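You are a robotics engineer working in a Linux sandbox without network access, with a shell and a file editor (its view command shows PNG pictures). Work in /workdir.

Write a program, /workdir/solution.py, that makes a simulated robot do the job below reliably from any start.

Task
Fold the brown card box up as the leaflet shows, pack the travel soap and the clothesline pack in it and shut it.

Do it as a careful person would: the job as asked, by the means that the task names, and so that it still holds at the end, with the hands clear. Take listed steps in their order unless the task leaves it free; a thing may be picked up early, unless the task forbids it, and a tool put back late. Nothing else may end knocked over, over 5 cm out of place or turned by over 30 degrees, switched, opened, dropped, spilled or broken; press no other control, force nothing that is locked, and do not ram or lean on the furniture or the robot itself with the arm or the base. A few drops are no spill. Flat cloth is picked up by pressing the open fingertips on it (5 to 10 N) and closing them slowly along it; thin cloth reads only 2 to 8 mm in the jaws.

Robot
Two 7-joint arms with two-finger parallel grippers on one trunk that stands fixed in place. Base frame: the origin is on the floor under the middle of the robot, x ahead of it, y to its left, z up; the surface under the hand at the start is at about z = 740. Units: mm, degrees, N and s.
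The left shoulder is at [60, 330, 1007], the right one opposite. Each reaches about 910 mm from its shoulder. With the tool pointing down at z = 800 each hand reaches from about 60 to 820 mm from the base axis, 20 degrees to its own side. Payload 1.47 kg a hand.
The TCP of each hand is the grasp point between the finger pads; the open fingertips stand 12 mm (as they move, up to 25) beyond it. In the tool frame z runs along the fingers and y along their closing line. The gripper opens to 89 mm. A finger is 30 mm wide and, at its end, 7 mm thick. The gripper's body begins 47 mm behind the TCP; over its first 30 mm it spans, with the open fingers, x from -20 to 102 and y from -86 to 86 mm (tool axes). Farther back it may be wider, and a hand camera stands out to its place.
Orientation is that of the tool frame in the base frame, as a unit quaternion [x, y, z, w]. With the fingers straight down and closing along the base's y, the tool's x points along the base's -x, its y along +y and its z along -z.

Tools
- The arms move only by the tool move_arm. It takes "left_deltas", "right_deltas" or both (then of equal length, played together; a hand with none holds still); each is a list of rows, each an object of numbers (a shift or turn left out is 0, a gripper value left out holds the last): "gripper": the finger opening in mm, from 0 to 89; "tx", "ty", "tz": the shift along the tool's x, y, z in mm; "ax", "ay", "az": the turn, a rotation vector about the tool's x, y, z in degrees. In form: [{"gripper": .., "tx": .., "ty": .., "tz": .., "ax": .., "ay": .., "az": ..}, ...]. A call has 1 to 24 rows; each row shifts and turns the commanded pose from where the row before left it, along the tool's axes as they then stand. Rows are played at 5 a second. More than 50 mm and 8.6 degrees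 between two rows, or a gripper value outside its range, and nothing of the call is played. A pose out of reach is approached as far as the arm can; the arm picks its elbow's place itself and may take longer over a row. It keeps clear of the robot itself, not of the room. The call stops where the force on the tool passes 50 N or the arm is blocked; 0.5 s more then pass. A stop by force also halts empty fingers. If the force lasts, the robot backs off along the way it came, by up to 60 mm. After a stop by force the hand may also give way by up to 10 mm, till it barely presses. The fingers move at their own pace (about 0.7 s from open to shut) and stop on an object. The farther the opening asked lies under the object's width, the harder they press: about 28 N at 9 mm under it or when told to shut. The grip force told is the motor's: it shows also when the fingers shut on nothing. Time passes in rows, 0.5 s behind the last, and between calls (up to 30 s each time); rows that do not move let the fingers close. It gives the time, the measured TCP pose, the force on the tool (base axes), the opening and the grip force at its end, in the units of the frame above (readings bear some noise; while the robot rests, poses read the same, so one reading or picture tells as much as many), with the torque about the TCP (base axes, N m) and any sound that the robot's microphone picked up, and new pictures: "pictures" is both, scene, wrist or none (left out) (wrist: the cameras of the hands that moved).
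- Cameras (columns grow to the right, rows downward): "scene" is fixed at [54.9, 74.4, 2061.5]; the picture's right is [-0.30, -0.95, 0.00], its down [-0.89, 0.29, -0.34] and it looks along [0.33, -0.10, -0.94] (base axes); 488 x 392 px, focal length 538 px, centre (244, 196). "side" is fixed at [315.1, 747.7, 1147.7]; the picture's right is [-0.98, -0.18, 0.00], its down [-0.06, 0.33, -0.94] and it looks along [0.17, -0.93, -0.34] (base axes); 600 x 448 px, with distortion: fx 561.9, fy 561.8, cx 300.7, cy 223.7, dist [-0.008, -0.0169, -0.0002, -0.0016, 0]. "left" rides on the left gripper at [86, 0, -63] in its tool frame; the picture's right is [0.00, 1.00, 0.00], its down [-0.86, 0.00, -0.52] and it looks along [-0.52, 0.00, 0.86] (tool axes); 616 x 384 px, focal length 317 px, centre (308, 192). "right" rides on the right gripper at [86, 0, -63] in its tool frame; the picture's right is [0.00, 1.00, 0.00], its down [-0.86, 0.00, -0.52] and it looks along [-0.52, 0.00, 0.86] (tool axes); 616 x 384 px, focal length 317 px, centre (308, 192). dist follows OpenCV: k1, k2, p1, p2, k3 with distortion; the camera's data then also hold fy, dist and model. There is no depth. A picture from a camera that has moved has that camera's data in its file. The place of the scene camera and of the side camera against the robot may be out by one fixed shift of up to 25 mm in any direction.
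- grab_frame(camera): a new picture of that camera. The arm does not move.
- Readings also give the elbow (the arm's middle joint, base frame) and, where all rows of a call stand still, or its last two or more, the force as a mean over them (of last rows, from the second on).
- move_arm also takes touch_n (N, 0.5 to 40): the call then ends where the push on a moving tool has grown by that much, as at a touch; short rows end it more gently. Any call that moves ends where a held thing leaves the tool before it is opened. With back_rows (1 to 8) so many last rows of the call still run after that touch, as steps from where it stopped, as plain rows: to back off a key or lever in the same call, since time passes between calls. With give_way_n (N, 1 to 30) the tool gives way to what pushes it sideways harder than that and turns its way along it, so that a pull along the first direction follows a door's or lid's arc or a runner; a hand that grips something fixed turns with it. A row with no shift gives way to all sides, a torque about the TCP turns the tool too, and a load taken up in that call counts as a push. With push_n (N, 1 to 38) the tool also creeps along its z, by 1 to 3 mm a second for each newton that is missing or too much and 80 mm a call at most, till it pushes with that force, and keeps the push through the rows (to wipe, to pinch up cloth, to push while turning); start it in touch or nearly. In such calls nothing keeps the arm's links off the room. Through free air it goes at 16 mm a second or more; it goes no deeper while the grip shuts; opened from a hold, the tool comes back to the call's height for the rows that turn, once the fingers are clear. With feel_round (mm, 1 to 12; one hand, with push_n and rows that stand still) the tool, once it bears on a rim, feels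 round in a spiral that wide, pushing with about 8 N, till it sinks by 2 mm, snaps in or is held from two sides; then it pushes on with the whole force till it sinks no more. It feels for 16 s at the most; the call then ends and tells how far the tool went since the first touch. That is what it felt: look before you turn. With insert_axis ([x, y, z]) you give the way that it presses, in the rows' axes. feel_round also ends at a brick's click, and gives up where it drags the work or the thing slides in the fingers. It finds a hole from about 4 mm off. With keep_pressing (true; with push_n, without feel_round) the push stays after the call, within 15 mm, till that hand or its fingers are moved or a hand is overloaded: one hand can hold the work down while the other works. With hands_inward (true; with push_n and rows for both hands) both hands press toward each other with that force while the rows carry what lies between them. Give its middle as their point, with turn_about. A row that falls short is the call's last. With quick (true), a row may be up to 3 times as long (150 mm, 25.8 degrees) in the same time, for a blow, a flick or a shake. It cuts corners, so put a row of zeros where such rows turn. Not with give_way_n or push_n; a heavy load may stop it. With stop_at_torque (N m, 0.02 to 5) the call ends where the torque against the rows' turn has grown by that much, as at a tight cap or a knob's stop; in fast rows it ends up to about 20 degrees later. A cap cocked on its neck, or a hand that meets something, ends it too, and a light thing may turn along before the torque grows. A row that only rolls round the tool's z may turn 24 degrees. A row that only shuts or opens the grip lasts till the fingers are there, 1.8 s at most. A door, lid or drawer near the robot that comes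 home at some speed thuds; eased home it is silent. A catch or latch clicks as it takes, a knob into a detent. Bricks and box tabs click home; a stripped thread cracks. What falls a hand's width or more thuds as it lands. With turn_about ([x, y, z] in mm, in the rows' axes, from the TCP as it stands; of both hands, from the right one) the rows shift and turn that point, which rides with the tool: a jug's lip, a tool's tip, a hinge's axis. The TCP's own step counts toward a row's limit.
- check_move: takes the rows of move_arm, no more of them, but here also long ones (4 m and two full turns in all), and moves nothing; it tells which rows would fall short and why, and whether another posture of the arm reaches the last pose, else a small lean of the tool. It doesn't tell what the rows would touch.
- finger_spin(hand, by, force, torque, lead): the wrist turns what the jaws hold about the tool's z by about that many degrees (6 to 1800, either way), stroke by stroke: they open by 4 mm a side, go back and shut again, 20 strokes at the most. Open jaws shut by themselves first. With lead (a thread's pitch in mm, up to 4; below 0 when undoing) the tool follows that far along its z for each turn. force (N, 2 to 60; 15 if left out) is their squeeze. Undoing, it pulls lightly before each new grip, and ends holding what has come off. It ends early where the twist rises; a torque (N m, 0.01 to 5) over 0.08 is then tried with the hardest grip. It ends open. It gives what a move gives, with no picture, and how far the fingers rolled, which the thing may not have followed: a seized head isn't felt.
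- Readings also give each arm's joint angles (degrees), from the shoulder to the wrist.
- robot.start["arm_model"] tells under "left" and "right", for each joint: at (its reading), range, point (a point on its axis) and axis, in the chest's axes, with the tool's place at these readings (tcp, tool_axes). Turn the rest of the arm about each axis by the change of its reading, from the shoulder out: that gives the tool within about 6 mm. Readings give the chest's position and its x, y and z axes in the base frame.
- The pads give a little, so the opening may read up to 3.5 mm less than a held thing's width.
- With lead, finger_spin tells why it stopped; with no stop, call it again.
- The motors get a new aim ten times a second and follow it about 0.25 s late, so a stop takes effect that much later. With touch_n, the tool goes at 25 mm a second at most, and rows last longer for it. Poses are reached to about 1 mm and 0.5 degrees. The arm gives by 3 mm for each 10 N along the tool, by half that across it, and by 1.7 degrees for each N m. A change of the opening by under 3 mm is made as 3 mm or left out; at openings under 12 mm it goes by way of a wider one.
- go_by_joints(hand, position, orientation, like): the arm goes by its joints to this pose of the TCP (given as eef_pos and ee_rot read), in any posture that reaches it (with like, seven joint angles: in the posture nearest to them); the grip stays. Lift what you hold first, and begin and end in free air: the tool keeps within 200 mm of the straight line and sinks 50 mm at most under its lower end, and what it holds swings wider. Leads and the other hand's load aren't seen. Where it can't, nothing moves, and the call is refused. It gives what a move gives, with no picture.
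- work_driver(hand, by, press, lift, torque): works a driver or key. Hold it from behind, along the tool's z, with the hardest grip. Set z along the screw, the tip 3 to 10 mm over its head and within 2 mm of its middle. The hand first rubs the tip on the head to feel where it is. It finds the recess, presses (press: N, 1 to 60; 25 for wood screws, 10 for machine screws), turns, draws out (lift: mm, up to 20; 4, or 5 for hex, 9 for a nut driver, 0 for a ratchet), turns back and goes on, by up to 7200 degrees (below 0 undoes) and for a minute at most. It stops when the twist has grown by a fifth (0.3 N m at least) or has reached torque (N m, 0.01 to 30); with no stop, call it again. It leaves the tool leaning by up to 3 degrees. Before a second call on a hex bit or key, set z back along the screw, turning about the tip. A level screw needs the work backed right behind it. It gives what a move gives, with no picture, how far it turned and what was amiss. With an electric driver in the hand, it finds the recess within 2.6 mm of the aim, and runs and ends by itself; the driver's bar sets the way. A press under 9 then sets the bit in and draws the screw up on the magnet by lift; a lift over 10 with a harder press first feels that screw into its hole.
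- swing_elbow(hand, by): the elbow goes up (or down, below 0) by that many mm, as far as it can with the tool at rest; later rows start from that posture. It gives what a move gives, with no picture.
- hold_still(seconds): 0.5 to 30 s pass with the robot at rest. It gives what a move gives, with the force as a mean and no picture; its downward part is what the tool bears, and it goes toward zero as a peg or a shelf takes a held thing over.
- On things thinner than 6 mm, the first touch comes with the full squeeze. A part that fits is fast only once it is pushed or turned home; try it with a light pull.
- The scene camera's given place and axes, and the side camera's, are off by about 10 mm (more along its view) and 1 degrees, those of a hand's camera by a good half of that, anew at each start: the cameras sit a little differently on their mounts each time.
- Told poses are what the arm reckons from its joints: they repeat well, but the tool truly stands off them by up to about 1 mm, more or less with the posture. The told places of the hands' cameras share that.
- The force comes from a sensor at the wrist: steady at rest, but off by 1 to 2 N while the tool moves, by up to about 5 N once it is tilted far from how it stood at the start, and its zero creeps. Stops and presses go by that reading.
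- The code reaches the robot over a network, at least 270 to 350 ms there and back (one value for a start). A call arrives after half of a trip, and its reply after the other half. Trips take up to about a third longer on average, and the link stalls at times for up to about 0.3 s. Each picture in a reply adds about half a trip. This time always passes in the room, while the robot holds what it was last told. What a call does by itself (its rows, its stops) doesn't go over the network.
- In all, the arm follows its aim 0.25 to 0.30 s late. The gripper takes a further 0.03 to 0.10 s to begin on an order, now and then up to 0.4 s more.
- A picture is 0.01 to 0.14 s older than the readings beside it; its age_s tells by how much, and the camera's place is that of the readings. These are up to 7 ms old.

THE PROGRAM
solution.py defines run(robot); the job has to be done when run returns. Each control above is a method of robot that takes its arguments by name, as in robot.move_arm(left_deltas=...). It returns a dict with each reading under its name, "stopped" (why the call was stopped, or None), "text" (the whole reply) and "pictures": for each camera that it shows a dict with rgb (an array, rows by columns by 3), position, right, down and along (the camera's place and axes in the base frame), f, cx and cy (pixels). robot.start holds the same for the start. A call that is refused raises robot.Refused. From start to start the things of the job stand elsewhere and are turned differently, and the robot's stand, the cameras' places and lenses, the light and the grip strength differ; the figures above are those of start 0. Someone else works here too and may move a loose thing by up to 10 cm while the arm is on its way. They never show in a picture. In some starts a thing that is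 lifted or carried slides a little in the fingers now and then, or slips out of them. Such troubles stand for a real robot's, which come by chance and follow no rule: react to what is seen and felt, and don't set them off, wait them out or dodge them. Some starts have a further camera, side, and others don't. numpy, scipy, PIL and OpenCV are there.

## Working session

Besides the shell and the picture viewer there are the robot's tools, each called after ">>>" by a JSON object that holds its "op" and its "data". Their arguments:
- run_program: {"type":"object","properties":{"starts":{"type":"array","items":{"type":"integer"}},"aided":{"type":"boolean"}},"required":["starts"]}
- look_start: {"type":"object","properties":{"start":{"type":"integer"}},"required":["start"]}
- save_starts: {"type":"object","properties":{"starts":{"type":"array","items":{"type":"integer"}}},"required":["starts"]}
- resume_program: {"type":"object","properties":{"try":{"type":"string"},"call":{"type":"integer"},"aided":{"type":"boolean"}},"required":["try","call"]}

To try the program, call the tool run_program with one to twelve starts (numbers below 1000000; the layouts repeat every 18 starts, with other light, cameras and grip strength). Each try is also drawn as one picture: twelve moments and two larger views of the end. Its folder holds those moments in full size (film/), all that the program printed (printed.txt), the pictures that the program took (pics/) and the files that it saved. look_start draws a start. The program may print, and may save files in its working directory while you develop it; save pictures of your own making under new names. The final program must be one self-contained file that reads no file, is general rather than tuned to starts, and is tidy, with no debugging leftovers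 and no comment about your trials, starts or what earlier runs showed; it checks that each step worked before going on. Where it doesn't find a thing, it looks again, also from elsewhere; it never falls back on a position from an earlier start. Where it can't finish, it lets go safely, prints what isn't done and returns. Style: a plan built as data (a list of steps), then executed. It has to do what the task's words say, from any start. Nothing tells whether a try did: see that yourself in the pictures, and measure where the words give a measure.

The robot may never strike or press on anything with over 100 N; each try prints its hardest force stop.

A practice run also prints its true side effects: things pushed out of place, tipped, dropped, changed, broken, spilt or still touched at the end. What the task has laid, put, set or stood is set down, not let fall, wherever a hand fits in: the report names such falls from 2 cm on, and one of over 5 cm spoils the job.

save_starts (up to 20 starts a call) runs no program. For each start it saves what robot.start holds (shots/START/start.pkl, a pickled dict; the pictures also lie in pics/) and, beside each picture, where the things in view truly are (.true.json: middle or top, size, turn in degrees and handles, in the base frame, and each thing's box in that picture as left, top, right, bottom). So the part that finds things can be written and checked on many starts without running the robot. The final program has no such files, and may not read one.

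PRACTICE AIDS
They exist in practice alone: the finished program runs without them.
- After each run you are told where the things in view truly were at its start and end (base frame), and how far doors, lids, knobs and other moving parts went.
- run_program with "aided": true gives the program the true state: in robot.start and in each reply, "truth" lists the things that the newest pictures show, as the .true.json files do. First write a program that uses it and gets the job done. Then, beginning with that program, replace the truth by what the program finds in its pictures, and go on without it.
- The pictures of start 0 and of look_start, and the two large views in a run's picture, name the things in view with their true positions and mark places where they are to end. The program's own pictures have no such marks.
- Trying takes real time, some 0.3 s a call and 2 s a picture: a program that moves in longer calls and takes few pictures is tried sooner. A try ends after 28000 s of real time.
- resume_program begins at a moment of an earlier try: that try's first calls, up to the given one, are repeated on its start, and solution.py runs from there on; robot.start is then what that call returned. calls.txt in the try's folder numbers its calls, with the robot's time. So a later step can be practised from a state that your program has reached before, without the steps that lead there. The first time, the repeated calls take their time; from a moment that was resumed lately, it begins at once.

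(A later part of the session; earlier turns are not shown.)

```bash
cd /workdir && cat dev/job.py; cat dev/harness.py
```

```text
# ---------------------------------------------------------------- the job

Goods = namedtuple("Goods", "size hues chroma spot front")      # spot: its place in the box; front: how far forward it may lie
GOODS = {"travel soap": Goods(size=(80, 50, 17), hues=(103, 170), chroma=0.14, spot=(0, 41), front=7),
         "clothesline pack": Goods(size=(90, 45, 17), hues=(70, 98), chroma=0.42, spot=(0, -25), front=-65)}
DRAG_SPOTS = (((0, -175), -Y), ((0, 170), Y))
TRIES = 3


class Job:
    """What is known of the box, and the steps that work on it. Each step looks at what it has done."""

    def __init__(self, robot):
        self.rig = Rig(robot)
        self.left, self.right = self.rig.arms
        self.eyes = Eyes(self.rig)
        self.box, self.goal, self.table, self.goods, self.angles = None, None, None, {}, dict(FLAT)
        self.tries = 0

    # ------------------------------------------------------------ looking

    def both_look(self, frame, places, cameras):
        for arm in self.rig.arms:
            arm.use(frame, np.zeros(3))
            arm.sync()
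        self.rig.together([[(vec(*arm.aimed()[:2], max(place[2], arm.aimed()[2])), None), (vec(*place), aim(-Z, camera))]
                           for arm, place, camera in zip(self.rig.arms, places, cameras)], grip=WIDE_OPEN)
        return [self.eyes.take(arm) for arm in self.rig.arms]

    def look(self, arm, frame, place, camera):
        """Takes a picture from above a place; a far one is seen with the hand leaning towards its shoulder."""
        arm.use(frame, np.zeros(3))
        home = (frame.local(arm.chain.points[0]) - place) * (1, 1, 0)
        fingers = lean(unit(home), max(np.linalg.norm(home) - 630, 0) / 6)
        place = vec(*place[:2], 0) - fingers * place[2]
        arm.over(place, aim(fingers, camera), place[2], grip=WIDE_OPEN)
        return self.eyes.take(arm)

    def observe(self, arm, place, camera, expected=()):
        """Measures the box's place and the creases whose expected angles are given; looks again from elsewhere if need be."""
        for shift in ((0, 0, 0), (40, 0, 50), (-40, 0, 100)):
            view = self.look(arm, self.box, vec(*place) + shift, camera)
            found = fit_box(view, self.box, {**self.angles, **dict(expected)}, list(expected))
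            if found:
                self.box, self.angles = found
                return
        raise Failed("the box is not seen")

    def known(self, *names):
        return {name: self.angles[name] for name in names}

    def park(self, arm):
        """Takes a hand out of the other one's way."""
        side = -Y * arm.sign
        arm.use(self.box, np.zeros(3))
        arm.over(vec(0, -190, 220) if arm is self.left else vec(0, 330, 240), aim(-Z, side), 220)

    def expect(self, name, low, high):
        if not low <= self.angles[name] <= high:
            raise Failed(f"the {name} stands at {self.angles[name]:.0f} degrees")

    # ------------------------------------------------------------ the flat card

    def survey(self):
        base, views, aside = Frame((0, 0, TABLE), 0), [], 40 * self.tries
        for x, z, camera in ((330, 380, -X), (590, 330, X)):
            views += self.both_look(base, ((x, 40 + aside, z), (x, aside - 330, z)), (camera, camera))
        self.box = self.eyes.calibrate(views, find_card(views), 3)
        self.table = Table(views)
        self.goods = {name: next(filter(None, (find_goods(view, goods) for view in views)), None) for name, goods in GOODS.items()}

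    def see_card(self):
        views = self.both_look(self.box, [(*spot, 240) for spot, _ in DRAG_SPOTS], [camera for _, camera in DRAG_SPOTS])
        found = fit_box(views[1], self.box, self.angles, []) or fit_box(views[0], self.box, self.angles, [])
        if not found:
            raise Failed("the card is not seen")
        self.box = found[0]
        return views

    def slide_card(self):
        """Brings the card to a free place that both hands reach."""
        if self.tries and self.angles == FLAT:
            self.survey()
        self.goal = self.table.room(vec(490, -150), (-185, 180), (-250, 380))
        self.see_card()
        for _ in range(4):
            if self.box.near(self.goal, 12, 3.5):
                return
            drag(self.rig, self.box, self.goal, DRAG_SPOTS)
            self.box = self.goal
            self.see_card()
        if not self.box.near(self.goal, 20, 6):
            raise Failed("the card does not follow the hands")

    def calibrate(self):
        views = self.see_card()
        for camera in (X, -X):
            views += self.both_look(self.box, [camera * 35 + (0, y, 270) for y in (-150, 190)], (camera, camera))
        self.box = self.eyes.calibrate(views, self.box, len(views) - 1)

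    def hold(self, side, spot, tilt):
        """One hand holds the card down for the other one."""
        holder, worker = self.rig.arms if side == "left" else self.rig.arms[::-1]
        towards = -Y * holder.sign
        for arm in self.rig.arms:
            if arm.preload is not None:
                arm.ease()
        self.park(worker)
        self.observe(holder, (0, min(spot[1], 70), 200), towards)
        if not self.box.near(self.goal, 35, 9):
            self.bring_back()
            raise Failed("the box had been moved")
        before = self.box
        hold_down(holder, self.box, spot, towards, tilt)
        if spot[1] > LID_Y:
            self.angles["back wall"] = 0.0
        self.observe_beside(holder)
        if not self.box.near(before, 8, 4):
            raise Failed("the box was moved")

    def bring_back(self):
        if self.angles["front wall"] < 45:
            self.slide_card()
        else:
            self.take_box()
            leave_wall(self.left)

    def observe_beside(self, holder, expected=()):
        worker = self.right if holder is self.left else self.left
        self.observe(worker, (0, holder.at()[1] + 100 * holder.sign, 200), Y * holder.sign, expected)
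        worker.use(self.box)

    # ------------------------------------------------------------ folding

    def crease(self, name, crease, camera, slide, over, more, seconds, tilt, low, high):
        """Folds a panel over so that it comes to rest between two angles; each further try goes a little farther."""
        if self.tries:
            self.observe_beside(self.left, self.known(name))
        if self.angles[name] < low:
            brace(self.left, crease.out * 5)
            self.right.use(self.box)
            fold_panel(self.right, crease, camera, slide, over + more * self.tries, seconds, tilt, self.angles[name] < 20)
            self.observe_beside(self.left, {name: low + 6})
        self.expect(name, low, high)

    def fold_side(self, sx):
        self.angles.update({f"{HANDS[sx]} {word} ear": -12.0 for word in ("back", "front")})    # the flat walls push them outwards
        self.crease(f"{HANDS[sx]} side", Crease((sx * HALF_X, -22), X * sx, SIDE), Y, Y * 67, 148, 0, 20, 0, 80, 95)

    def fold_wing(self, sx):
        self.crease(f"{HANDS[sx]} wing", Crease((sx * WING_X, 226), X * sx, WING), Y, Y * 52, 159, 4, 5, 8 - 7 * sx, 89, 105)

    def fold_flap(self):
        self.crease("flap", Crease((0, FLAP_Y), Y, FLAP), -X, 0, 112, 4, 1, 15, 52, 85)

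    def fold_ear(self, sx, sy):
        holder, worker = self.rig.arms[::sy]
        name, side = f"{HANDS[sx]} {'back' if sy > 0 else 'front'} ear", f"{HANDS[sx]} side"
        worker.use(self.box)
        fold_ear(worker, sx, sy, 157 + 4 * self.tries)
        seat_ear(worker, sx, sy)
        self.observe_beside(holder, {name: 87, side: 87})
        self.expect(name, 76, 95)
        self.expect(side, 82, 95)

    def roll_front(self):
        if self.tries:
            self.observe_beside(self.right, self.known("front wall", "wall top", "inner wall"))
        brace(self.right, -Y * 5)
        self.left.use(self.box)
        if not 6 < roll_front(self.left, self.angles["front wall"] + self.angles["wall top"] < 15) < 13:
            raise Failed("the inner wall does not lie against the front wall")
        self.angles.update(dict.fromkeys(("front wall", "wall top", "inner wall", "left side", "right side",
                                          "left front ear", "right front ear"), 90.0))

    def lock_front(self):
        self.left.use(self.box)
        heights = [press_top(self.left, x) for x in (40, -40)]
        if not self.rig.clicks and max(heights) > CARD + FRONT[0] + 1:
            raise Failed("the tabs have not clicked home")
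        self.observe_beside(self.right, self.known("front wall"))
        self.expect("front wall", 85, 95)

    def take_box(self):
        """The left hand takes the box by its front wall and sets it where both hands reach the lid."""
        for arm in self.rig.arms:
            if arm.preload is not None:
                arm.ease()
        self.park(self.right)
        self.observe(self.left, (0, -30, 200), -Y, self.known("back wall"))
        take_wall(self.left, self.box)
        self.box = self.goal = self.table.room(vec(450, -20), (-168, 180), (-100, 380))
        self.left.use(self.box)
        self.left.go(WALL_GRIP, aim(-Z, -X), step=10)

    def raise_back(self, end):
        self.take_box()
        raise_back(self.rig, self.box, end)
        self.observe(self.right, (0, 260, 290), Y, {"back wall": 27})
        self.expect("back wall", 15, 60)
        if end > FLAP_Y:
            lay_lid(self.right, self.box)
            self.observe(self.right, (0, 260, 290), Y, {"back wall": 2})
            self.expect("back wall", -3, 10)
        leave_wall(self.left)

    # ------------------------------------------------------------ packing and shutting

    def find(self, name, height):
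        """Looks for a pack where it was last seen, then around that place."""
        last = self.goods[name] or self.box
        for x, y, z in ((0, 0, height), (0, 40, 300), (0, 200, 330), (0, -120, 330)):
            view = self.look(self.left, Frame((*last.origin[:2], TABLE), 0), vec(x, y, z), Y)
            seen = {other: find_goods(view, goods) for other, goods in GOODS.items()}
            self.goods.update({other: place for other, place in seen.items() if place})
            if seen[name]:
                return seen[name]
        raise Failed(f"the {name} is not seen")

    def packed(self, name):
        x, y, _ = self.box.local(corners(self.goods[name], GOODS[name])).T
        return np.abs(x).max() < 68 and GOODS[name].front < y.min() and y.max() < 73

    def crowded(self, name):
        """Tells whether another pack lies where a finger would come down beside this one."""
        fingers = self.goods[name].world([(x, y * (GOODS[name].size[1] / 2 + 15), 0) for x in (-15, 0, 15) for y in (-1, 1)])
        return any(np.all(np.abs(place.local(fingers)) < vec(*GOODS[other].size) / 2 + 1, 1).any()
                   for other, place in self.goods.items() if place and other != name)

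    def pack(self, name):
        arm, goods = self.left, GOODS[name]
        self.find(name, 200)
        if self.packed(name):
            return
        thing = self.find(name, 110)
        lengthwise = self.crowded(name) and goods.size[0] < WIDE_OPEN - 6
        width = goods.size[0 if lengthwise else 1]
        arm.use(thing, fingertips(width))
        camera = Y if lengthwise else X
        arm.travel(Z * 10, aim(-Z, camera * np.sign(thing.axes @ camera @ (1, 1, 0))), 80, grip=min(width + 14, WIDE_OPEN))
        arm.grip(width - 4)
        self.holding(name, width)
        arm.shift(Z * 70, step=15)
        self.holding(name, width)
        self.observe(self.right, (0, 230, 290), Y, self.known("back wall"))
        arm.use(self.box, fingertips(width))
        arm.travel(vec(*goods.spot, 22), aim(-Z, -camera), 80)
        self.holding(name, width)
        arm.go(vec(*goods.spot, CARD + 4), step=4, touch_n=3)
        arm.grip(width + 7)
        arm.shift(Z * 80, step=15)
        self.goods[name] = self.box.moved(*goods.spot, 0)
        self.find(name, 200)
        if not self.packed(name):
            raise Failed(f"the {name} does not lie in its place in the box")

    def holding(self, name, width):
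        if abs(self.left.read("width") - width + 1) > 2.5 or self.left.read("grasp_force") < 3:
            raise Slipped(f"the {name} is not between the fingers")

    def shut(self):
        self.park(self.right)
        self.observe(self.left, (0, -30, 220), -Y, self.known("back wall", *["lid"][:self.tries]))
        self.left.use(self.box, fingertips(50) - X * FINGER_WIDTH / 2)
        self.left.travel(vec(0, -110, 50), aim(lean(-Y, 35), -Y), 110, grip=50)
        self.left.go(vec(0, -89, 50), step=6)
        swing_lid(self.right, self.box)
        tuck_flap(self.left, self.right)
        self.park(self.right)
        if not press_lid(self.left, self.box):
            raise Failed("the flap has not entered the box")
        self.angles.update(dict.fromkeys(("back wall", "flap", "left wing", "right wing", "left back ear", "right back ear"), 89.0))
        self.observe(self.left, (0, -110, 160), -Y, {"lid": 91})
        self.expect("lid", 87, 97)
        self.park(self.left)

    # ------------------------------------------------------------ after a failure

    def back_off(self, keep_hold):
        """Lets go of the work and lifts the hands; a hand that holds the card down may stay."""
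        for arm in self.rig.arms:
            if arm.preload is not None:
                if keep_hold:
                    continue
                arm.ease()
            arm.use(Frame((0, 0, TABLE), 0))
            arm.sync()
            if arm.read("grasp_force") > 3 and arm.read("width") > 4:
                arm.grip(min(arm.read("width") + 10, WIDE_OPEN))
            if arm.aimed()[2] < 150:
                with suppress(Failed):
                    arm.insist([(arm.aimed() * (1, 1, 0) + Z * 150, None)], step=8)


Step = namedtuple("Step", "text action arguments", defaults=[()])


def build_plan():
    """The leaflet's steps in their order, then the packing and the shutting."""
    sides = (1, -1)
    return [
        Step("find the card, the goods and the free table", Job.survey),
        Step("slide the card into reach of both hands", Job.slide_card),
        Step("measure the cameras' mounts on the card", Job.calibrate),
        Step("hold the floor down with the left hand", Job.hold, ("left", (0, -30), 25)),
        *(Step(f"fold the {HANDS[sx]} side up", Job.fold_side, (sx,)) for sx in sides),
        *(Step(f"fold the {HANDS[sx]} back ear in", Job.fold_ear, (sx, 1)) for sx in sides[::-1]),
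        Step("hold the floor down with the right hand", Job.hold, ("right", (0, 40), 20)),
        *(Step(f"fold the {HANDS[sx]} front ear in", Job.fold_ear, (sx, -1)) for sx in sides[::-1]),
        Step("roll the front wall over the ears", Job.roll_front),
        Step("press the inner wall's tabs home", Job.lock_front),
        Step("fold the back wall up", Job.raise_back, (FLAP_Y + FLAP,)),
        Step("hold the lid down with the left hand", Job.hold, ("left", (0, 217), 25)),
        *(Step(f"fold the lid's {HANDS[sx]} wing", Job.fold_wing, (sx,)) for sx in sides),
        Step("fold the lid's flap", Job.fold_flap),
        Step("raise the back wall and the lid", Job.raise_back, (FLAP_Y,)),
        *(Step(f"pack the {name}", Job.pack, (name,)) for name in GOODS),
        *(Step(f"see that the {name} still lies in the box", Job.pack, (name,)) for name in list(GOODS)[:-1]),
        Step("shut the lid", Job.shut),
    ]


def attempt(job, step):
    """Carries a step out, again after a failure; tells whether it worked."""
    for job.tries in range(TRIES):
        try:
            step.action(job, *step.arguments)
            return True
        except Failed as failure:
            print(f"{step.text}: {failure}")
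        try:
            job.back_off(keep_hold=job.tries < TRIES - 1)
        except Failed as failure:
            print(f"backing off: {failure}")
    return False


def run(robot):
    job, plan = Job(robot), build_plan()
    for done, step in enumerate(plan):
        if not attempt(job, step):
            print("Not done:", "; ".join(step.text for step in plan[done:]))
            return
    print("The box is folded, packed and shut.")


import pickle, time, copy
T0 = time.time()
np.set_printoptions(precision=1, suppress=True, linewidth=220)
TRUTH, FRESH, NCALL, SHOTS, STEP, STATES = {}, set(), [0], [], [''], []
SHORT = {'right side': 'R', 'left side': 'L', 'right back ear': 'rb', 'left back ear': 'lb', 'right front ear': 'rf', 'left front ear': 'lf',
         'front wall': 'F', 'wall top': 'T', 'inner wall': 'I', 'back wall': 'B', 'lid': 'D', 'right lid wing': 'rw', 'left lid wing': 'lw', 'lid flap': 'fl',
         'right wing': 'rw', 'left wing': 'lw', 'flap': 'fl'}
LOGF, CALLF = open('log.txt', 'w'), open('trace.txt', 'w')
_print = print
def print(*a):
    _print(*a); note(*a)
def note(*a):
    _print(*a, file=LOGF); LOGF.flush(); _print('#', *a, file=CALLF); CALLF.flush()
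def take_truth(r):
    t = r.get('truth')
    if t:
        if isinstance(t, dict): t = t.get('things', t)
        FRESH.clear()
        for x in t:
            n = x['name'].replace('brown card box ', ''); n = SHORT.get(n, n); TRUTH[n] = x; FRESH.add(n)
def true_box():
    b = TRUTH['brown card box']
    return Frame(vec(*b['centre'][:2], 740), b['yaw'])
def angles():
    b = TRUTH.get('brown card box')
    if not b: return ''
    return ' '.join(f"{n}{'=' if n in FRESH else '~'}{TRUTH[n]['now']:.0f}" for n in dict.fromkeys(SHORT.values()) if n in TRUTH and abs(TRUTH[n]['now']) > 1.5) + f" box {b['centre'][0]:.0f},{b['centre'][1]:.0f},{b['yaw']:.0f}" + (f" tilt {b['tilt']}" if b['tilt'] else '')
_do = Rig.do
def do(self, call, **a):
    r = _do(self, call, **a); take_truth(r); NCALL[0] += 1
    arms = [m for m in self.arms if m.side + '_deltas' in a]
    _print(NCALL[0], call[:4], [k for k in a if 'deltas' not in k] or '', *[f"{m.side[0]} {m.at()} d{m.aimed() - m.at()} F{m.force()} w{m.read('width')} q4={m.read('joint angles')[3]:.0f} q7={m.read('joint angles')[6]:.0f}" for m in arms], angles(), file=CALLF)
    for ln in r['text'].split('\n'):
        if not any(ln.strip().startswith(k) for k in ('time_s', 'left_', 'right_', 'chest', 'taken', 'pictures', 'right joints', 'left joints', 'stops so far')) and 'as was asked' not in ln:
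            note('   >>', NCALL[0], ln[:200])
    if call == 'grab_frame':
        m = getattr(self, a['camera'], None); p = dict(r['pictures'][a['camera']]); p['rgb'] = cv2.imencode('.png', p['rgb'])[1]
        SHOTS.append(dict(call=NCALL[0], step=STEP[0], side=a['camera'], picture=p, pose=m.pose() if m else None, truth=copy.deepcopy(TRUTH), fresh=set(FRESH),
                          box=(JOB[0].box.origin, JOB[0].box.yaw) if JOB[0].box else None, angles=dict(JOB[0].angles), state={k: v for k, v in self.state.items() if k.startswith(('left_', 'right_'))}))
    return r
Rig.do = do
JOB = [None]
_fit_box, _find_goods = fit_box, find_goods
def fit_box(view, box, a, names):
    t = time.time(); r = _fit_box(view, box, a, names)
    if r is None: note('   fit NONE', names)
    else:
        tb = true_box() if 'brown card box' in TRUTH else box
        note(f"   fit[{len(SHOTS) - 1}] {r[0].origin[0]:.0f},{r[0].origin[1]:.0f},{r[0].yaw % 360:.1f} d{np.r_[tb.local(r[0].origin)[:2], wrap(r[0].yaw - tb.yaw)]} q={Sighting(view, *r, 2).quality():.2f}",
             *[f"{SHORT[n]}={r[1][n]:.1f}" + (f"/{TRUTH[SHORT[n]]['now']:.0f}" if SHORT[n] in TRUTH else '') for n in names], f'{time.time() - t:.1f}s')
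    return r
def find_goods(view, goods):
    r = _find_goods(view, goods)
    _print('   goods', goods.size, r and np.r_[r.origin[:2], r.yaw], file=CALLF)
    return r
_attempt = attempt
def attempt(job, step):
    JOB[0], STEP[0] = job, step.text
    note('##', step.text, '| call', NCALL[0], 't', round(job.rig.state['time_s']), '|', angles())
    try:
        return _attempt(job, step)
    finally:
        pickle.dump(SHOTS, open('shots.pkl', 'wb'))
        fr = lambda f: f and (f.origin, f.yaw)
        STATES.append(dict(step=step.text, call=NCALL[0], box=fr(job.box), goal=fr(job.goal), angles=dict(job.angles), goods={k: fr(v) for k, v in job.goods.items()}, taken=job.table and np.packbits(job.table.taken > 0), mounts=copy.deepcopy(job.eyes.mounts), colours=dict(job.eyes.colours), clicks=job.rig.clicks, preload=[a.preload for a in job.rig.arms], zero=[a.zero for a in job.rig.arms], model={k: job.rig.start[k] for k in ('arm_model', 'chest position', 'chest axes')}))
        pickle.dump(STATES, open('state.pkl', 'wb'))
_run = run
def run(robot):
    if 'arm_model' not in robot.start: robot.start.update(MODEL)
    take_truth(robot.start)
    _run(robot)
    note('## end | call', NCALL[0], 'real', round(time.time() - T0), '|', angles())
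MODEL = {'arm_model': {'left': {'at': [27.33, -6.13, 2.08, 111.83, 0.2, 74.25, -150.71], 'range': [[-175.0, 175.0], [-116.0, 118.0], [-175.0, 175.0], [-3.0, 181.0], [-175.0, 175.0], [-95.0, 178.0], [-175.0, 175.0]], 'point': [[60.0, 330.0, 0.0], [60.0, 330.0, 0.0], [32.2, 344.4, 291.3], [77.7, 318.7, 296.9], [383.2, 146.6, 278.8], [383.2, 146.6, 278.8], [449.6, 109.4, 181.9]], 'axis': [[0.0, 0.0, -1.0], [0.4591, 0.8884, 0.0], [0.0948, -0.049, -0.9943], [0.4909, 0.8712, 0.0039], [-0.8392, 0.4717, 0.2707], [0.4901, 0.8717, 0.0005], [-0.0008, -0.0001, 1.0]], 'slides': [False, False, False, False, False, False, False], 'tcp': [449.7, 109.4, 32.1], 'tool_axes': [[-1.0, 0.001, -0.0008], [0.001, 1.0, 0.0001], [0.0008, 0.0001, -1.0]]}, 'right': {'at': [81.63, -27.59, -49.72, 124.11, -21.36, 75.61, -139.17], 'range': [[-175.0, 175.0], [-116.0, 118.0], [-175.0, 175.0], [-3.0, 181.0], [-175.0, 175.0], [-95.0, 178.0], [-175.0, 175.0]], 'point': [[60.0, -330.0, 0.0], [60.0, -330.0, 0.0], [40.2, -464.3, 259.7], [84.2, -440.3, 275.4], [367.0, -232.7, 260.0], [367.0, -232.7, 260.0], [424.4, -182.9, 162.9]], 'axis': [[0.0, 0.0, 1.0], [-0.9893, 0.1456, 0.0], [-0.0674, -0.4583, 0.8863], [-0.5411, 0.7631, 0.3534], [0.7319, 0.6343, -0.2491], [-0.6548, 0.7558, 0.0007], [-0.0009, 0.0001, -1.0]], 'slides': [False, False, False, False, False, False, False], 'tcp': [424.2, -182.9, 13.1], 'tool_axes': [[-1.0, -0.0013, 0.0009], [-0.0013, 1.0, 0.0001], [-0.0009, 0.0001, -1.0]]}}, 'chest position': [-0.1, -0.1, 1007.2], 'chest axes': [[1.0, -0.0004, 0.0], [0.0004, 1.0, 0.0], [0.0, 0.0, 1.0]]}
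```

```bash
cd /workdir && cat dev/model.py dev/vision.py
```

```text
Panel = namedtuple("Panel", "parent out outline")


def build_panels():
    """The flat card's panels. An outline begins and ends on the crease that joins the panel to its parent."""
    def mirrored(*points):
        return np.array([*points, *((-x, y) for x, y in points[::-1])])

    top, inner, end = -HALF_Y - np.cumsum(FRONT)
    panels = {"floor": Panel(None, Y, mirrored((HALF_X, -HALF_Y), (HALF_X, HALF_Y))),
              "front wall": Panel("floor", -Y, mirrored((HALF_X, -HALF_Y), (HALF_X, top))),
              "wall top": Panel("front wall", -Y, mirrored((HALF_X, top), (HALF_X, inner))),
              "inner wall": Panel("wall top", -Y, mirrored((79, inner), (76, end), (62, end - 3), (27, end - 3), (24, end))),
              "back wall": Panel("floor", Y, mirrored((HALF_X, HALF_Y), (HALF_X, LID_Y))),
              "lid": Panel("back wall", Y, mirrored((WING_X, LID_Y), (WING_X, FLAP_Y))),
              "flap": Panel("lid", Y, mirrored((72, FLAP_Y), (61, FLAP_Y + FLAP)))}
    for sx, hand in HANDS.items():
        rim, wing = HALF_X + SIDE, WING_X + WING
        panels[f"{hand} side"] = Panel("floor", X * sx, vec((HALF_X, -EAR_Y), (rim, -EAR_Y), (rim, EAR_Y), (HALF_X, EAR_Y)) * (sx, 1))
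        panels[f"{hand} wing"] = Panel("lid", X * sx, vec(
            (WING_X, 150), (98, 159), (117, 179), (wing, 203), (wing, 281), (WING_X, 299)) * (sx, 1))
        for sy, word in ((1, "back"), (-1, "front")):
            panels[f"{hand} {word} ear"] = Panel(f"{hand} side", Y * sy, vec(
                (84.5, EAR_Y), (84.5, 143), (126, 143), (137.5, 128), (rim, EAR_Y)) * (sx, sy))
    return panels


PANELS = build_panels()


def placed(angles):
    """For each panel the turn and the shift that take it from the flat card to its place in the box frame."""
    places = {None: (np.eye(3), np.zeros(3))}
    for name, (parent, out, outline) in PANELS.items():
        (R, t), hinge, bend = places[parent], vec(*outline[0], CARD / 2), turn(np.cross(out, Z) * angles[name])
        places[name] = R @ bend, t + R @ (hinge - bend @ hinge)
    return [np.array(part) for part in zip(*(places[name] for name in PANELS))]


class Blank:
    """The card's cut edges and creases in short pieces, and how they look to a camera."""

    BAND, RIM, EDGE, FOLD = range(4)        # dark line, corrugated cut, outline on the table, outer corner
    PIECE, CORNER = 28.0, vec(-200, -260)

    def __init__(self):
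        self.chart = np.full((660, 400), -1, np.int16)
        for i, panel in enumerate(PANELS.values()):
            cv2.fillPoly(self.chart, [np.round(panel.outline - self.CORNER).astype(np.int32)], i)
        pieces = [(0, ((26 * sx, SLOT_Y), (63 * sx, SLOT_Y)), (0, -1), True) for sx in HANDS]
        for i, (parent, _, outline) in enumerate(PANELS.values()):
            for k, (a, b) in enumerate(zip(outline, np.roll(outline, -1, 0))):
                out, crease = unit((b[1] - a[1], a[0] - b[0])), bool(parent) and k == len(outline) - 1
                out *= np.sign(out @ (a - outline.mean(0)))
                stops = np.linspace(a, b, int(round(np.linalg.norm(b - a) / self.PIECE)) + 1)
                pieces += [(i, (p, q), out, crease) for p, q in zip(stops, stops[1:])
                           if crease or self.panel_at((p + q) / 2 + out * 1.5) < 0]
        self.panel, ends, out, self.crease = map(np.array, zip(*pieces))
        self.ends, self.out = np.insert(ends, 2, CARD / 2, axis=2), np.insert(out, 2, 0, axis=1)

    def panel_at(self, points):
        cell = np.clip(np.round(points[..., :2] - self.CORNER), 0, (399, 659)).astype(int)
        return self.chart[cell[..., 1], cell[..., 0]]

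    def lead(self, places, eye, points):
        """How far before each point the line of sight meets another panel; below 0 behind it, nan if it meets none."""
        R, t = places
        start, end = np.einsum("pji,pj->pi", R, eye - t)[:, None], (points - t[:, None]) @ R
        part = (CARD / 2 - start[..., 2]) / (end[..., 2] - start[..., 2] + 1e-9)
        index = np.arange(len(R))[:, None]
        met = (self.panel_at(start + (end - start) * part[..., None]) == index) & (part > 0) & (self.panel != index)
        return (1 - np.fmin.reduce(np.where(met, part, np.nan))) * np.linalg.norm(points - eye, axis=1)

    def marks(self, angles, eye):
        """What shows from a place in the box frame: kinds, panels, and both ends and an outer point on the flat card."""
        places = placed(angles)
        R, t = (part[self.panel] for part in places)
        bend = np.array([angles[name] for name in PANELS])[self.panel]
        middle, out = np.einsum("nij,nj->ni", R, self.ends.mean(1)) + t, np.einsum("nij,nj->ni", R, self.out)
        sight = (eye - middle) / np.linalg.norm(eye - middle, axis=1, keepdims=True)
        face, cut = np.sum(R[..., 2] * sight, 1), np.sum(out * sight, 1)
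        beyond, low = self.lead(places, eye, middle + out * 7), middle[:, 2] < 8
        corner = self.crease & (bend > 45)
        cases = (                           # when, kind, and where: towards the inner face and outwards, in half thicknesses
            (corner & (cut - face > -0.3), self.FOLD, -1, 1),
            (corner & (face > 0.1) & (cut < -0.1), self.BAND, 1, -1),
            (self.crease & ~corner & (np.abs(face) > 0.25), self.BAND, np.sign(face), 0),
            (self.crease, -1, 0, 0),
            (low & (np.abs(beyond) < 5), self.BAND, np.sign(face), 1),
            (~low & (cut > 0.35) & (np.abs(self.out[:, 0]) > 0.5), self.RIM, 0, 0),
            (cut > 0.1, self.BAND, 0, 0),
            (np.isnan(beyond) & (np.abs(face) > 0.3), self.EDGE, np.sign(face), 0))
        when, *values = zip(*cases)
        kind, lift, spread = (np.select(when, choices, -1) for choices in values)
        shift = (Z * lift[:, None] + self.out * spread[:, None]) * CARD / 2
        points = np.concatenate([self.ends, (self.ends.mean(1) + self.out)[:, None]], 1) + shift[:, None]
        shown = (kind >= 0) & ~(self.lead(places, eye, middle + np.einsum("nij,nj->ni", R, shift)) > np.where(kind == self.RIM, 0, 4))
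        return kind[shown], self.panel[shown], points[shown]


BLANK = Blank()


# ---------------------------------------------------------------- seeing

CELL = 3.0
GROUND = np.dstack(np.meshgrid(np.arange(60, 1000, CELL), np.arange(-780, 560, CELL), TABLE))
FLAT = dict.fromkeys(PANELS, 0.0)
WHITE = vec(-0.18, 0, 0.25)     # as measured from the table's colour
SEEN, SURE = 0.17, 0.28         # the mean merit of its marks from which the box counts as seen, and beyond doubt


def blur(image, sigma):
    return cv2.GaussianBlur(image.astype(np.float32), (0, 0), sigma)


def pick(image, pixels):
    """The image's values at an array of places."""
    grid = pixels.reshape(-1, pixels.shape[-2], 2).astype(np.float32)
    return cv2.remap(image, grid, None, cv2.INTER_LINEAR).reshape(pixels.shape[:-1] + image.shape[2:])


class View:
    """A picture of a hand's camera. Colours are logarithms, measured from the table's."""

    def __init__(self, picture, table_colour, mount):
        self.picture, self.mount = picture, mount
        self.colour = np.log(picture["rgb"] + 4.0) - table_colour
        red, green, blue = np.moveaxis(blur(self.colour, 1.5), 2, 0)
        self.light, self.tint = blur(self.colour.mean(2), 0.6), blur(self.colour[..., 0] - self.colour[..., 2], 1)
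        brown = (red - blue > np.interp(green, [-1.2, -0.6], [-0.07, -0.22])) & (red - green > -0.13) & (green - blue < 0.4)
        self.brown = cv2.morphologyEx(brown.astype(np.float32), cv2.MORPH_CLOSE, np.ones((5, 5)))
        self.channels = np.dstack([self.light, self.tint, cv2.erode(self.brown, np.ones((7, 7)), borderValue=0)])

    def camera(self, mount=None):
        """The camera's place and axes, with the error of its mount taken out."""
        mount = self.mount if mount is None else mount
        axes = np.column_stack([self.picture[key] for key in ("right", "down", "along")])
        return self.picture["position"] + axes @ mount[:3], axes @ turn(mount[3:])

    def project(self, points, mount=None):
        eye, axes = self.camera(mount)
        p = (points - eye) @ axes
        return p[..., :2] / np.maximum(p[..., 2:], 1) * self.picture["f"] + (self.picture["cx"] - 0.5, self.picture["cy"] - 0.5)


class Sighting:
    """The marks of the box that a view should show, and how well it shows each of them a little to either side."""

    CHANCE = vec(0.5, 0.35, 0.25, 0.6)      # for each kind of mark, the strength that tells neither for nor against it

    def __init__(self, view, box, angles, reach):
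        self.view, self.box, self.angles, self.reach = view, box, angles, reach
        kind, self.panel, self.points = BLANK.marks(angles, box.local(view.camera()[0]))
        a, b, outer = np.moveaxis(self.pixels(box, angles), 1, 0)
        self.middle, length = (a + b) / 2, np.linalg.norm(b - a, axis=1, keepdims=True) + 1e-6
        self.across = (b - a)[:, ::-1] * (1, -1) / length
        self.across *= np.sign(np.sum(self.across * (outer - self.middle), 1, keepdims=True))
        along = a[:, None] + (b - a)[:, None] * np.linspace(0.05, 0.95, 14)[:, None]
        grid = along[:, :, None] + self.across[:, None, None] * np.arange(-reach - 7, reach + 8)[:, None]
        light, tint, brown = np.moveaxis(pick(view.channels, grid), 3, 0)

        def smooth(rows, sigma, order=0):
            return ndimage.gaussian_filter1d(rows, sigma, order=order, mode="nearest")

        def peak(rows, width):
            return rows - np.maximum(np.roll(rows, width, 1), np.roll(rows, -width, 1))

        level = light.mean(1)
        strength = np.choose(kind[:, None], [
            smooth(level, 2.2, 2) / 0.004, peak(smooth(np.abs(light[:, 2:] - light[:, :-2]).mean(1), 1), 5) / 0.08,
            smooth(tint.mean(1) + 0.5 * level, 1.8, 1) / 0.02, np.abs(smooth(level, 1.2, 1)) / 0.04])[:, 7:-7]
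        self.kind, self.valid = kind, (brown.min(1) > 0.5)[:, 7:-7] & (length > 7)
        self.merit = np.where(self.valid, np.maximum(strength, 0) / np.hypot(strength, 1) - self.CHANCE[kind, None], 0)

    def pixels(self, box, angles, mount=None):
        R, t = (part[self.panel] for part in placed(angles))
        return self.view.project(box.world(self.points @ R.transpose(0, 2, 1) + t[:, None]), mount)

    def offsets(self, box, angles, mount=None):
        """How far each mark would lie to the side if the box, its creases or the camera stood otherwise."""
        return np.sum((self.pixels(box, angles, mount)[:, :2].mean(1) - self.middle) * self.across, 1)

    def score(self):
        return self.merit.max(1).sum()

    def quality(self):
        """The mean merit of the marks in view."""
        return self.score() / max(self.valid[:, self.reach].sum(), 15)

    def best_place(self):
        """The nearby place of the box at which its marks show best, and their score there."""
        steps = np.mgrid[-14:14.1:1.4, -14:14.1:1.4, -4:4.1:0.5].reshape(3, -1).T
        slopes = np.array([self.offsets(self.box.moved(*step), self.angles) for step in np.eye(3)])
        columns = np.clip(np.round(steps @ slopes) + self.reach, 0, 2 * self.reach).astype(int)
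        merit = ndimage.maximum_filter1d(self.merit, 3)
        scores = merit[np.arange(len(merit)), columns].sum(1) - np.linalg.norm(steps * (0.08, 0.08, 0.2), axis=1)
        return self.box.moved(*steps[scores.argmax()]), scores.max()

    def found(self):
        """Where each mark truly lies to the side, and how much that counts."""
        rows, best = np.arange(len(self.merit)), self.merit.argmax(1)
        inner = np.clip(best, 1, 2 * self.reach - 1)
        before, top, after = (self.merit[rows, inner + k] for k in (-1, 0, 1))
        whole = (best == inner) & self.valid[rows, inner - 1] & self.valid[rows, inner + 1]
        return inner - self.reach + (after - before) / np.maximum(4 * top - 2 * (before + after), 1e-6), np.maximum(top, 0) * whole


def adjust(sightings, state, spread, slack=1.0):
    """The changes that bring the marks onto what the views show; state(change, sighting) gives box, angles and mount."""
    targets = [sighting.found() for sighting in sightings]

    def misses(change):
        miss = np.concatenate([(s.offsets(*state(change, s)) - offset) * (weight > 0) for s, (offset, weight) in zip(sightings, targets)])
        weights = np.concatenate([weight for _, weight in targets])
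        return np.r_[np.sign(miss) * slack * np.sqrt(4 * weights * np.log1p((miss / slack) ** 2)), change / spread]

    return least_squares(misses, np.zeros(len(spread)), x_scale=spread, max_nfev=30).x


def fit_box(view, box, angles, names):
    """The box's place and the angles of the named creases as a view shows them, or None; what is given is only expected."""
    def state(change, _):
        return box.moved(*change[:3]), {**angles, **{name: angles[name] + by for name, by in zip(names, change[3:])}}

    expected, fits = (box, angles), []
    for reach, turns in ((0, (0,)), (104, (-8, 0, 8))):
        box, angles = expected
        shifts = np.arange(-reach, reach + 1, 26)
        box, _ = max((Sighting(view, box.moved(x, y, yaw), angles, 36).best_place() for x in shifts for y in shifts for yaw in turns),
                     key=lambda place: place[1])
        for name in names:
            trials = np.arange(-16 if "ear" in name else -2, 125, 1 if name in ("back wall", "lid") else 2)
            angles = max(({**angles, name: angle} for angle in trials),
                         key=lambda a: Sighting(view, box, a, 3).score() - min(abs(a[name] - angles[name]) / 20, 1))
        for slack in (5, 3, 3):
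            box, angles = state(adjust([Sighting(view, box, angles, slack)], state, vec(8, 8, 3, *[8] * len(names))), None)
        fits.append(Sighting(view, box, angles, 2))
        if fits[-1].quality() > SURE:
            break
    best = max(fits, key=Sighting.score)
    return (best.box, best.angles) if best.quality() > SEEN else None


def matches(top, shape, reach, yaws):
    """Places where a flat shape, given as a test of points, stands out on a top view; the best come first."""
    steps, found = np.arange(-(reach // CELL), reach // CELL + 1) * CELL, []
    for yaw in yaws:
        inside = shape(np.dstack(np.meshgrid(steps, steps, 0)) @ turn(Z * yaw))
        match = cv2.filter2D(top, -1, blur(inside, 1.5) - blur(inside, 8), borderType=cv2.BORDER_CONSTANT)
        found.append((match.max(), Frame(GROUND.reshape(-1, 3)[match.argmax()], yaw)))
    return [place for _, place in sorted(found, key=lambda pair: -pair[0])]


def find_card(views):
    """The flat card's place: it is paler than the wood, and its creases tell the likely places apart."""
    def paleness(view):
        _, tint, brown = np.moveaxis(pick(view.channels, view.project(GROUND)), 2, 0)
        return np.clip(blur(tint * brown, 8) / (blur(brown, 8) + 1e-6) - tint, -0.04, 0.04) * (brown > 0.99)

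    likely = matches(sum(map(paleness, views)), lambda points: BLANK.panel_at(points) >= 0, 390, range(0, 360, 4))[:8]
    return max(likely, key=lambda place: sum(Sighting(view, place, FLAT, 36).best_place()[1] for view in views))


def corners(thing, goods):
    return thing.world(vec(*((x, y, z) for x in (-0.5, 0.5) for y in (-0.5, 0.5) for z in (0, 1))) * goods.size + Z * 5)


def find_goods(view, goods):
    """The place of a pack that lies flat, x along its length, or None. White, as of its stripe or of glare, tells nothing."""
    red, green, blue = np.moveaxis(blur(view.colour - WHITE, 0.8), 2, 0)
    hue, chroma = atan(green - blue, red - green), np.hypot(green - blue, red - green)
    hued = (hue > goods.hues[0]) & (hue < goods.hues[1])
    own, other = hued & (chroma > goods.chroma), ~hued & (chroma > 0.12)
    top = pick(own.astype(np.float32), view.project(GROUND + Z * goods.size[2]))
    guess = matches(top, lambda points: np.all(np.abs(points) < vec(*goods.size) / 2, 2), 100, range(0, 180, 10))[0]
    outline = view.project(corners(guess, goods))
    pixels = np.argwhere(own | other)[::2, ::-1]
    pixels = pixels[np.all((pixels > outline.min(0) - 25) & (pixels < outline.max(0) + 25), 1)]
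    truly = own[pixels[:, 1], pixels[:, 0]]
    if truly.sum() < 100:
        return None

    def covered(change, soft):
        sides = ConvexHull(view.project(corners(guess.moved(*change), goods))).equations
        return np.clip(0.5 - np.max(pixels @ sides[:, :2].T + sides[:, 2], 1) / soft, 0, 1)

    change = np.zeros(3)
    for soft in (12, 3):
        change = least_squares(lambda c: covered(c, soft) - truly, change).x
    inside = covered(change, 3) > 0.5
    return guess.moved(*change) if np.sum(inside & truly) > 0.7 * np.sum(inside | truly) else None


class Table:
    """Where the table's top is bare, or bears nothing but the flat card."""

    def __init__(self, views):
        def bare(view):
            bright = blur(view.light, 2) > np.percentile(view.light[view.brown > 0], 70) - 0.3
            return pick(view.brown * bright, view.project(GROUND))

        self.taken = ndimage.binary_opening(sum(map(bare, views)) < 0.5, np.ones((3, 3))).astype(np.float32)

    def room(self, wish, xs, ys):
        """The place near a wished one where the box, its lid to the right, has so much room along its own axes."""
        (left, right), (front, back) = np.round(vec(xs, ys) / CELL).astype(int)
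        overlap = cv2.boxFilter(self.taken, -1, (right - left, back - front), anchor=(right, back), normalize=False)
        distance = np.linalg.norm(GROUND[..., :2] - wish, axis=2)
        return Frame(GROUND.reshape(-1, 3)[np.where(distance < 160, 3 * overlap + distance, np.inf).argmin()], 180)


class Eyes:
    """The two hand cameras, and what is known of how they sit on their mounts."""

    MOUNT_ERROR = vec(4, 4, 4, 0.4, 0.4, 0.4)

    def __init__(self, rig):
        self.rig, self.colours, self.mounts = rig, {}, {arm.side: np.zeros(6) for arm in rig.arms}

    def take(self, arm):
        picture = self.rig.do("grab_frame", camera=arm.side)["pictures"][arm.side]
        self.colours.setdefault(arm.side, np.median(np.log(picture["rgb"][120:230, 100:-100] + 4.0), axis=(0, 1)))
        return View(picture, self.colours[arm.side], self.mounts[arm.side])

    def calibrate(self, views, box, least):
        """Measures the flat card's place and the cameras' mounts together, on views of which so many must show it."""
        def state(change, sighting):
            first = 3 if sighting.view.mount is self.mounts["left"] else 9
            return box.moved(*change[:3]), FLAT, sighting.view.mount + change[first:first + 6]

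        places, before = [box] * len(views), {side: mount.copy() for side, mount in self.mounts.items()}
        for _ in range(2):
            places = [Sighting(view, place, FLAT, 36).best_place()[0] for view, place in zip(views, places)]
        for reach, slack in ((4, 10), (5, 2), (3, 1)):
            sightings = [Sighting(view, place, FLAT, reach) for view, place in zip(views, places)]
            change = adjust(sightings, state, np.r_[30, 30, 10, self.MOUNT_ERROR, self.MOUNT_ERROR], slack)
            box = box.moved(*change[:3])
            self.mounts["left"] += change[3:9]
            self.mounts["right"] += change[9:]
            places = [box] * len(views)
        if sum(Sighting(view, box, FLAT, 2).quality() > SEEN for view in views) < least:
            for side, mount in before.items():
                self.mounts[side][:] = mount
            raise Failed("the views do not agree on the card")
        return box
```

```bash
cd /workdir && ls runs | tail -12 && grep -v "stops so far" runs/034_start28/trace.txt | cut -c1-260 | head -80
```

```text
033_start11
033_start13
033_start15
033_start2
033_start4
033_start9
034_start18
034_start22
034_start26
034_start28
034_start33
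034_start34
# ## find the card, the goods and the free table | call 0 t 0 |  box 384,-176,159
1 move  l [329.7  40.1 380. ] d[ 0.3 -0.1  0. ] F[ 0.   0.5 -0.1] w88.7 q4=108 q7=-131 r [ 329.9 -329.7  379.3] d[ 0.1 -0.3  0.7] F[0.2 0.3 0. ] w88.7 q4=123 q7=-141  box 384,-176,159
2 grab ['camera']  box 384,-176,159
3 grab ['camera']  box 384,-176,159
4 move  l [590.4  40.1 330.3] d[-0.4 -0.1 -0.3] F[0.1 0.7 0.2] w88.7 q4=61 q7=23 r [ 590.5 -329.7  328.9] d[-0.5 -0.3  1.1] F[ 0.1 -0.5  0. ] w88.7 q4=86 q7=-9  box 384,-176,159
5 grab ['camera']  box 384,-176,159
6 grab ['camera']  box 384,-176,159
   goods (80, 50, 17) [365.5 140.   89.8]
   goods (90, 45, 17) [456.6 140.2  89.9]
# ## slide the card into reach of both hands | call 6 t 9 |  box 384,-176,159
7 move  l [  -0.7 -175.2  238.9] d[0.7 0.2 1.1] F[ 0.4 -0.3 -0.6] w88.7 q4=105 q7=107 r [ -0.3 170.6 239.1] d[ 0.3 -0.6  0.9] F[-0.2  0.  -0.4] w88.7 q4=151 q7=128  box 384,-176,159
8 grab ['camera']  box 384,-176,159
9 grab ['camera']  box 384,-176,159
#    fit[5] 384,-177,158.9 d[-0.5  0.8 -0.1] q=0.31 0.1s
10 move  l [   0.7 -174.3   90.1] d[-0.7 -0.7 -0.1] F[-0.1  0.1 -0.1] w0.0 q4=115 q7=104  box 384,-176,159
11 move ['touch_n'] l [   0.7 -174.    13.1] d[-0.7 -1.   0.9] F[ 0.3 -0.1 -0.3] w0.0 q4=117 q7=100  box 384,-176,159
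12 move  r [  0.8 170.3  90.2] d[-0.8 -0.3 -0.2] F[-0.3 -0.4 -0.3] w0.0 q4=165 q7=127  box 384,-176,159
13 move ['touch_n'] r [  1.2 171.4  13.4] d[-1.2 -1.4  0.6] F[0.2 0.3 0.2] w0.0 q4=170 q7=126  box 384,-176,159
14 move  l [  -0.6 -174.2    3. ] d[22.5  1.5 17. ] F[-0.2 -0.1 -0.1] w0.0 q4=117 q7=100 r [ -2.3 170.    3. ] d[-100.2  -20.9   17. ] F[0.6 0.1 0.9] w0.0 q4=169 q7=123  box 386,-177,159
#    >> 14 stopped in row 7 (right hand): the force on the tool passed its limit at 53 N (the readings are from after the stop); the commanded pose is now the measured one
# slide the card into reach of both hands: the arms fell short: stopped in row 7 (right hand): the force on the tool passed its limit at 53 N (the readings are from after the stop); the commanded pose is now the measured one
15 move  l [446.9 -14.1 148.9] d[ 0.7 -0.6  1.1] F[-0.3  0.6  0.1] w0.0 q4=112 q7=107  box 386,-177,159
16 move  r [ 324.5 -336.   148.6] d[ 0.4 -0.4  1.4] F[-0.2 -0.2  0. ] w0.0 q4=159 q7=125  box 386,-177,159
17 move  l [381.7  38.9 379.4] d[-51.7  41.1   0.6] F[-0.2  0.4  0.3] w88.7 q4=101 q7=-26 r [ 328.2 -313.6  379.8] d[ 1.8 23.6  0.2] F[-0.4 -0.1  0.1] w88.7 q4=122 q7=13  box 386,-177,159
18 move  l [330.6  79.9 379.8] d[-0.6  0.1  0.2] F[-0.5  0.6 -0.1] w88.7 q4=112 q7=-125 r [ 331.1 -290.3  379.8] d[-1.1  0.3  0.2] F[ 0.  -0.4  0.1] w88.7 q4=117 q7=-100  box 386,-177,159
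19 grab ['camera']  box 386,-177,159
20 grab ['camera']  box 386,-177,159
21 move  l [590.4  79.4 328.8] d[-0.4  0.6  1.2] F[-0.4  0.5 -0.3] w88.7 q4=68 q7=14 r [ 589.9 -290.8  331.1] d[ 0.1  0.8 -1.1] F[-0.5 -0.6  0.3] w88.7 q4=83 q7=34  box 386,-177,159
22 grab ['camera']  box 386,-177,159
23 grab ['camera']  box 386,-177,159
   goods (80, 50, 17) [366.  139.9  90.2]
   goods (90, 45, 17) [456.4 139.3  89.2]
24 move  l [   0.8 -174.6  240.2] d[-0.8 -0.4 -0.2] F[ 0.5 -0.1 -0.3] w88.7 q4=104 q7=101 r [-65.4 132.6 263.9] d[ 65.4  37.4 -23.9] F[-0.1  0.5 -0.2] w88.7 q4=129 q7=-118  box 386,-177,159
25 move  l [   0.8 -174.5  240.3] d[-0.8 -0.5 -0.3] F[ 0.2 -0.7 -0.4] w88.7 q4=104 q7=101 r [ -1.3 171.9 237.7] d[ 1.3 -1.9  2.3] F[-0.1  0.3  0.1] w88.7 q4=141 q7=-176  box 386,-177,159
26 grab ['camera']  box 386,-177,159
27 grab ['camera']  box 386,-177,159
#    fit[11] 386,-177,159.2 d[-0.2  0.1  0.2] q=0.30 0.1s
28 move  l [  -0.3 -175.5   89.4] d[0.3 0.5 0.6] F[ 0.5 -0.7 -0.6] w0.0 q4=114 q7=93  box 386,-177,159
29 move ['touch_n'] l [   0.4 -174.8   13.1] d[-0.4 -0.2  0.9] F[0.1 0.5 0.5] w0.0 q4=116 q7=88  box 386,-177,159
30 move  r [  0.1 170.6 181.8] d[ -0.1  -0.6 -91.8] F[-0.2  0.2  0.1] w0.0 q4=145 q7=-175  box 386,-177,159
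#    >> 30 right hand out of reach, approached as far as the arm can: row 2 (row 2: joint 2, 7 at its end (1 is at the shoulder); short by 30.0 mm and 0.0 degrees)
# slide the card into reach of both hands: the right arm fell short: out of reach
31 move  l [448.  -13.7 150.7] d[-0.2  0.  -0.7] F[ 0.1 -0.1  0.3] w0.0 q4=110 q7=97  box 386,-177,159
32 move  l [382.6  61.5 379.2] d[-52.6  58.5   0.8] F[ 0.3 -0.6 -0.2] w88.7 q4=103 q7=-18 r [ 328.9 -250.2  379.4] d[1.1 0.2 0.6] F[-0.1 -0.3  0.2] w88.7 q4=118 q7=-104  box 386,-177,159
33 move  l [330.7 119.8 379.3] d[-0.7  0.2  0.7] F[ 0.2 -0.2  0. ] w88.7 q4=113 q7=-105 r [ 328.9 -250.1  379.5] d[1.1 0.1 0.5] F[0.2 0.1 0.2] w88.7 q4=118 q7=-104  box 386,-177,159
34 grab ['camera']  box 386,-177,159
35 grab ['camera']  box 386,-177,159
36 move  l [590.2 119.2 330.3] d[-0.2  0.8 -0.3] F[-0.1 -0.1  0.5] w88.7 q4=73 q7=36 r [ 590.1 -250.   330.4] d[-0.1  0.  -0.4] F[ 0.1 -0.7  0.7] w88.7 q4=84 q7=30  box 386,-177,159
37 grab ['camera']  box 386,-177,159
38 grab ['camera']  box 386,-177,159
   goods (80, 50, 17) [365.  139.3  90.3]
   goods (90, 45, 17) [455.9 139.   90.1]
39 move  l [  -0.2 -175.8  239.4] d[0.2 0.8 0.6] F[0.4 0.1 0.4] w88.7 q4=104 q7=124 r [ -0.4 170.4 238. ] d[ 0.4 -0.4  2. ] F[-0.2  0.5  0.1] w88.7 q4=150 q7=136  box 386,-177,159
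40 grab ['camera']  box 386,-177,159
41 grab ['camera']  box 386,-177,159
#    fit[17] 385,-178,159.3 d[0.3 0.9 0.3] q=0.29 0.1s
42 move  l [  -0.  -174.2   89.6] d[ 0.  -0.8  0.4] F[ 0.1 -0.2  0.3] w0.0 q4=113 q7=134  box 386,-177,159
43 move ['touch_n'] l [  -0.4 -175.4   13.9] d[0.4 0.4 0.1] F[ 0.1  0.3 -0.1] w0.0 q4=114 q7=141  box 386,-177,159
44 move  r [  0.4 170.8  90.6] d[-0.4 -0.8 -0.6] F[-0.1  0.7  0.3] w0.0 q4=164 q7=136  box 386,-177,159
45 move ['touch_n'] r [  0.3 171.5  14. ] d[-0.3 -1.5 -0. ] F[ 0.1 -0.3 -0.2] w0.0 q4=168 q7=136  box 386,-177,159
46 move  l [   0.  -177.8    3. ] d[20.3  0.8 17. ] F[ 0.  -0.1  0.8] w0.0 q4=115 q7=150 r [-26.1 166.9   2.8] d[-75.6 -21.2  17.2] F[ 0.2 -0.7  0.6] w0.0 q4=163 q7=125  box 397,-178,163
#    >> 46 stopped in row 10 (right hand): the force on the tool passed its limit at 64 N (the readings are from after the stop); the commanded pose is now the measured one
# slide the card into reach of both hands: the arms fell short: stopped in row 10 (right hand): the force on the tool passed its limit at 64 N (the readings are from after the stop); the commanded pose is now the measured one
47 move  l [448.8 -11.1 149.3] d[-0.5 -0.3  0.7] F[ 0.1 -0.2  0.2] w0.0 q4=110 q7=141  box 397,-178,163
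48 move  r [ 351.2 -342.1  149.2] d[-0.5 -1.   0.8] F[ 0.1  0.2 -0.2] w0.0 q4=153 q7=129  box 397,-178,163
# Not done: slide the card into reach of both hands; measure the cameras' mounts on the card; hold the floor down with the left hand; fold the right side up; fold the left side up; fold the left back ear in; fold the right back ear in; hold the floor down with
# ## end | call 48 real 139 |  box 397,-178,163
```

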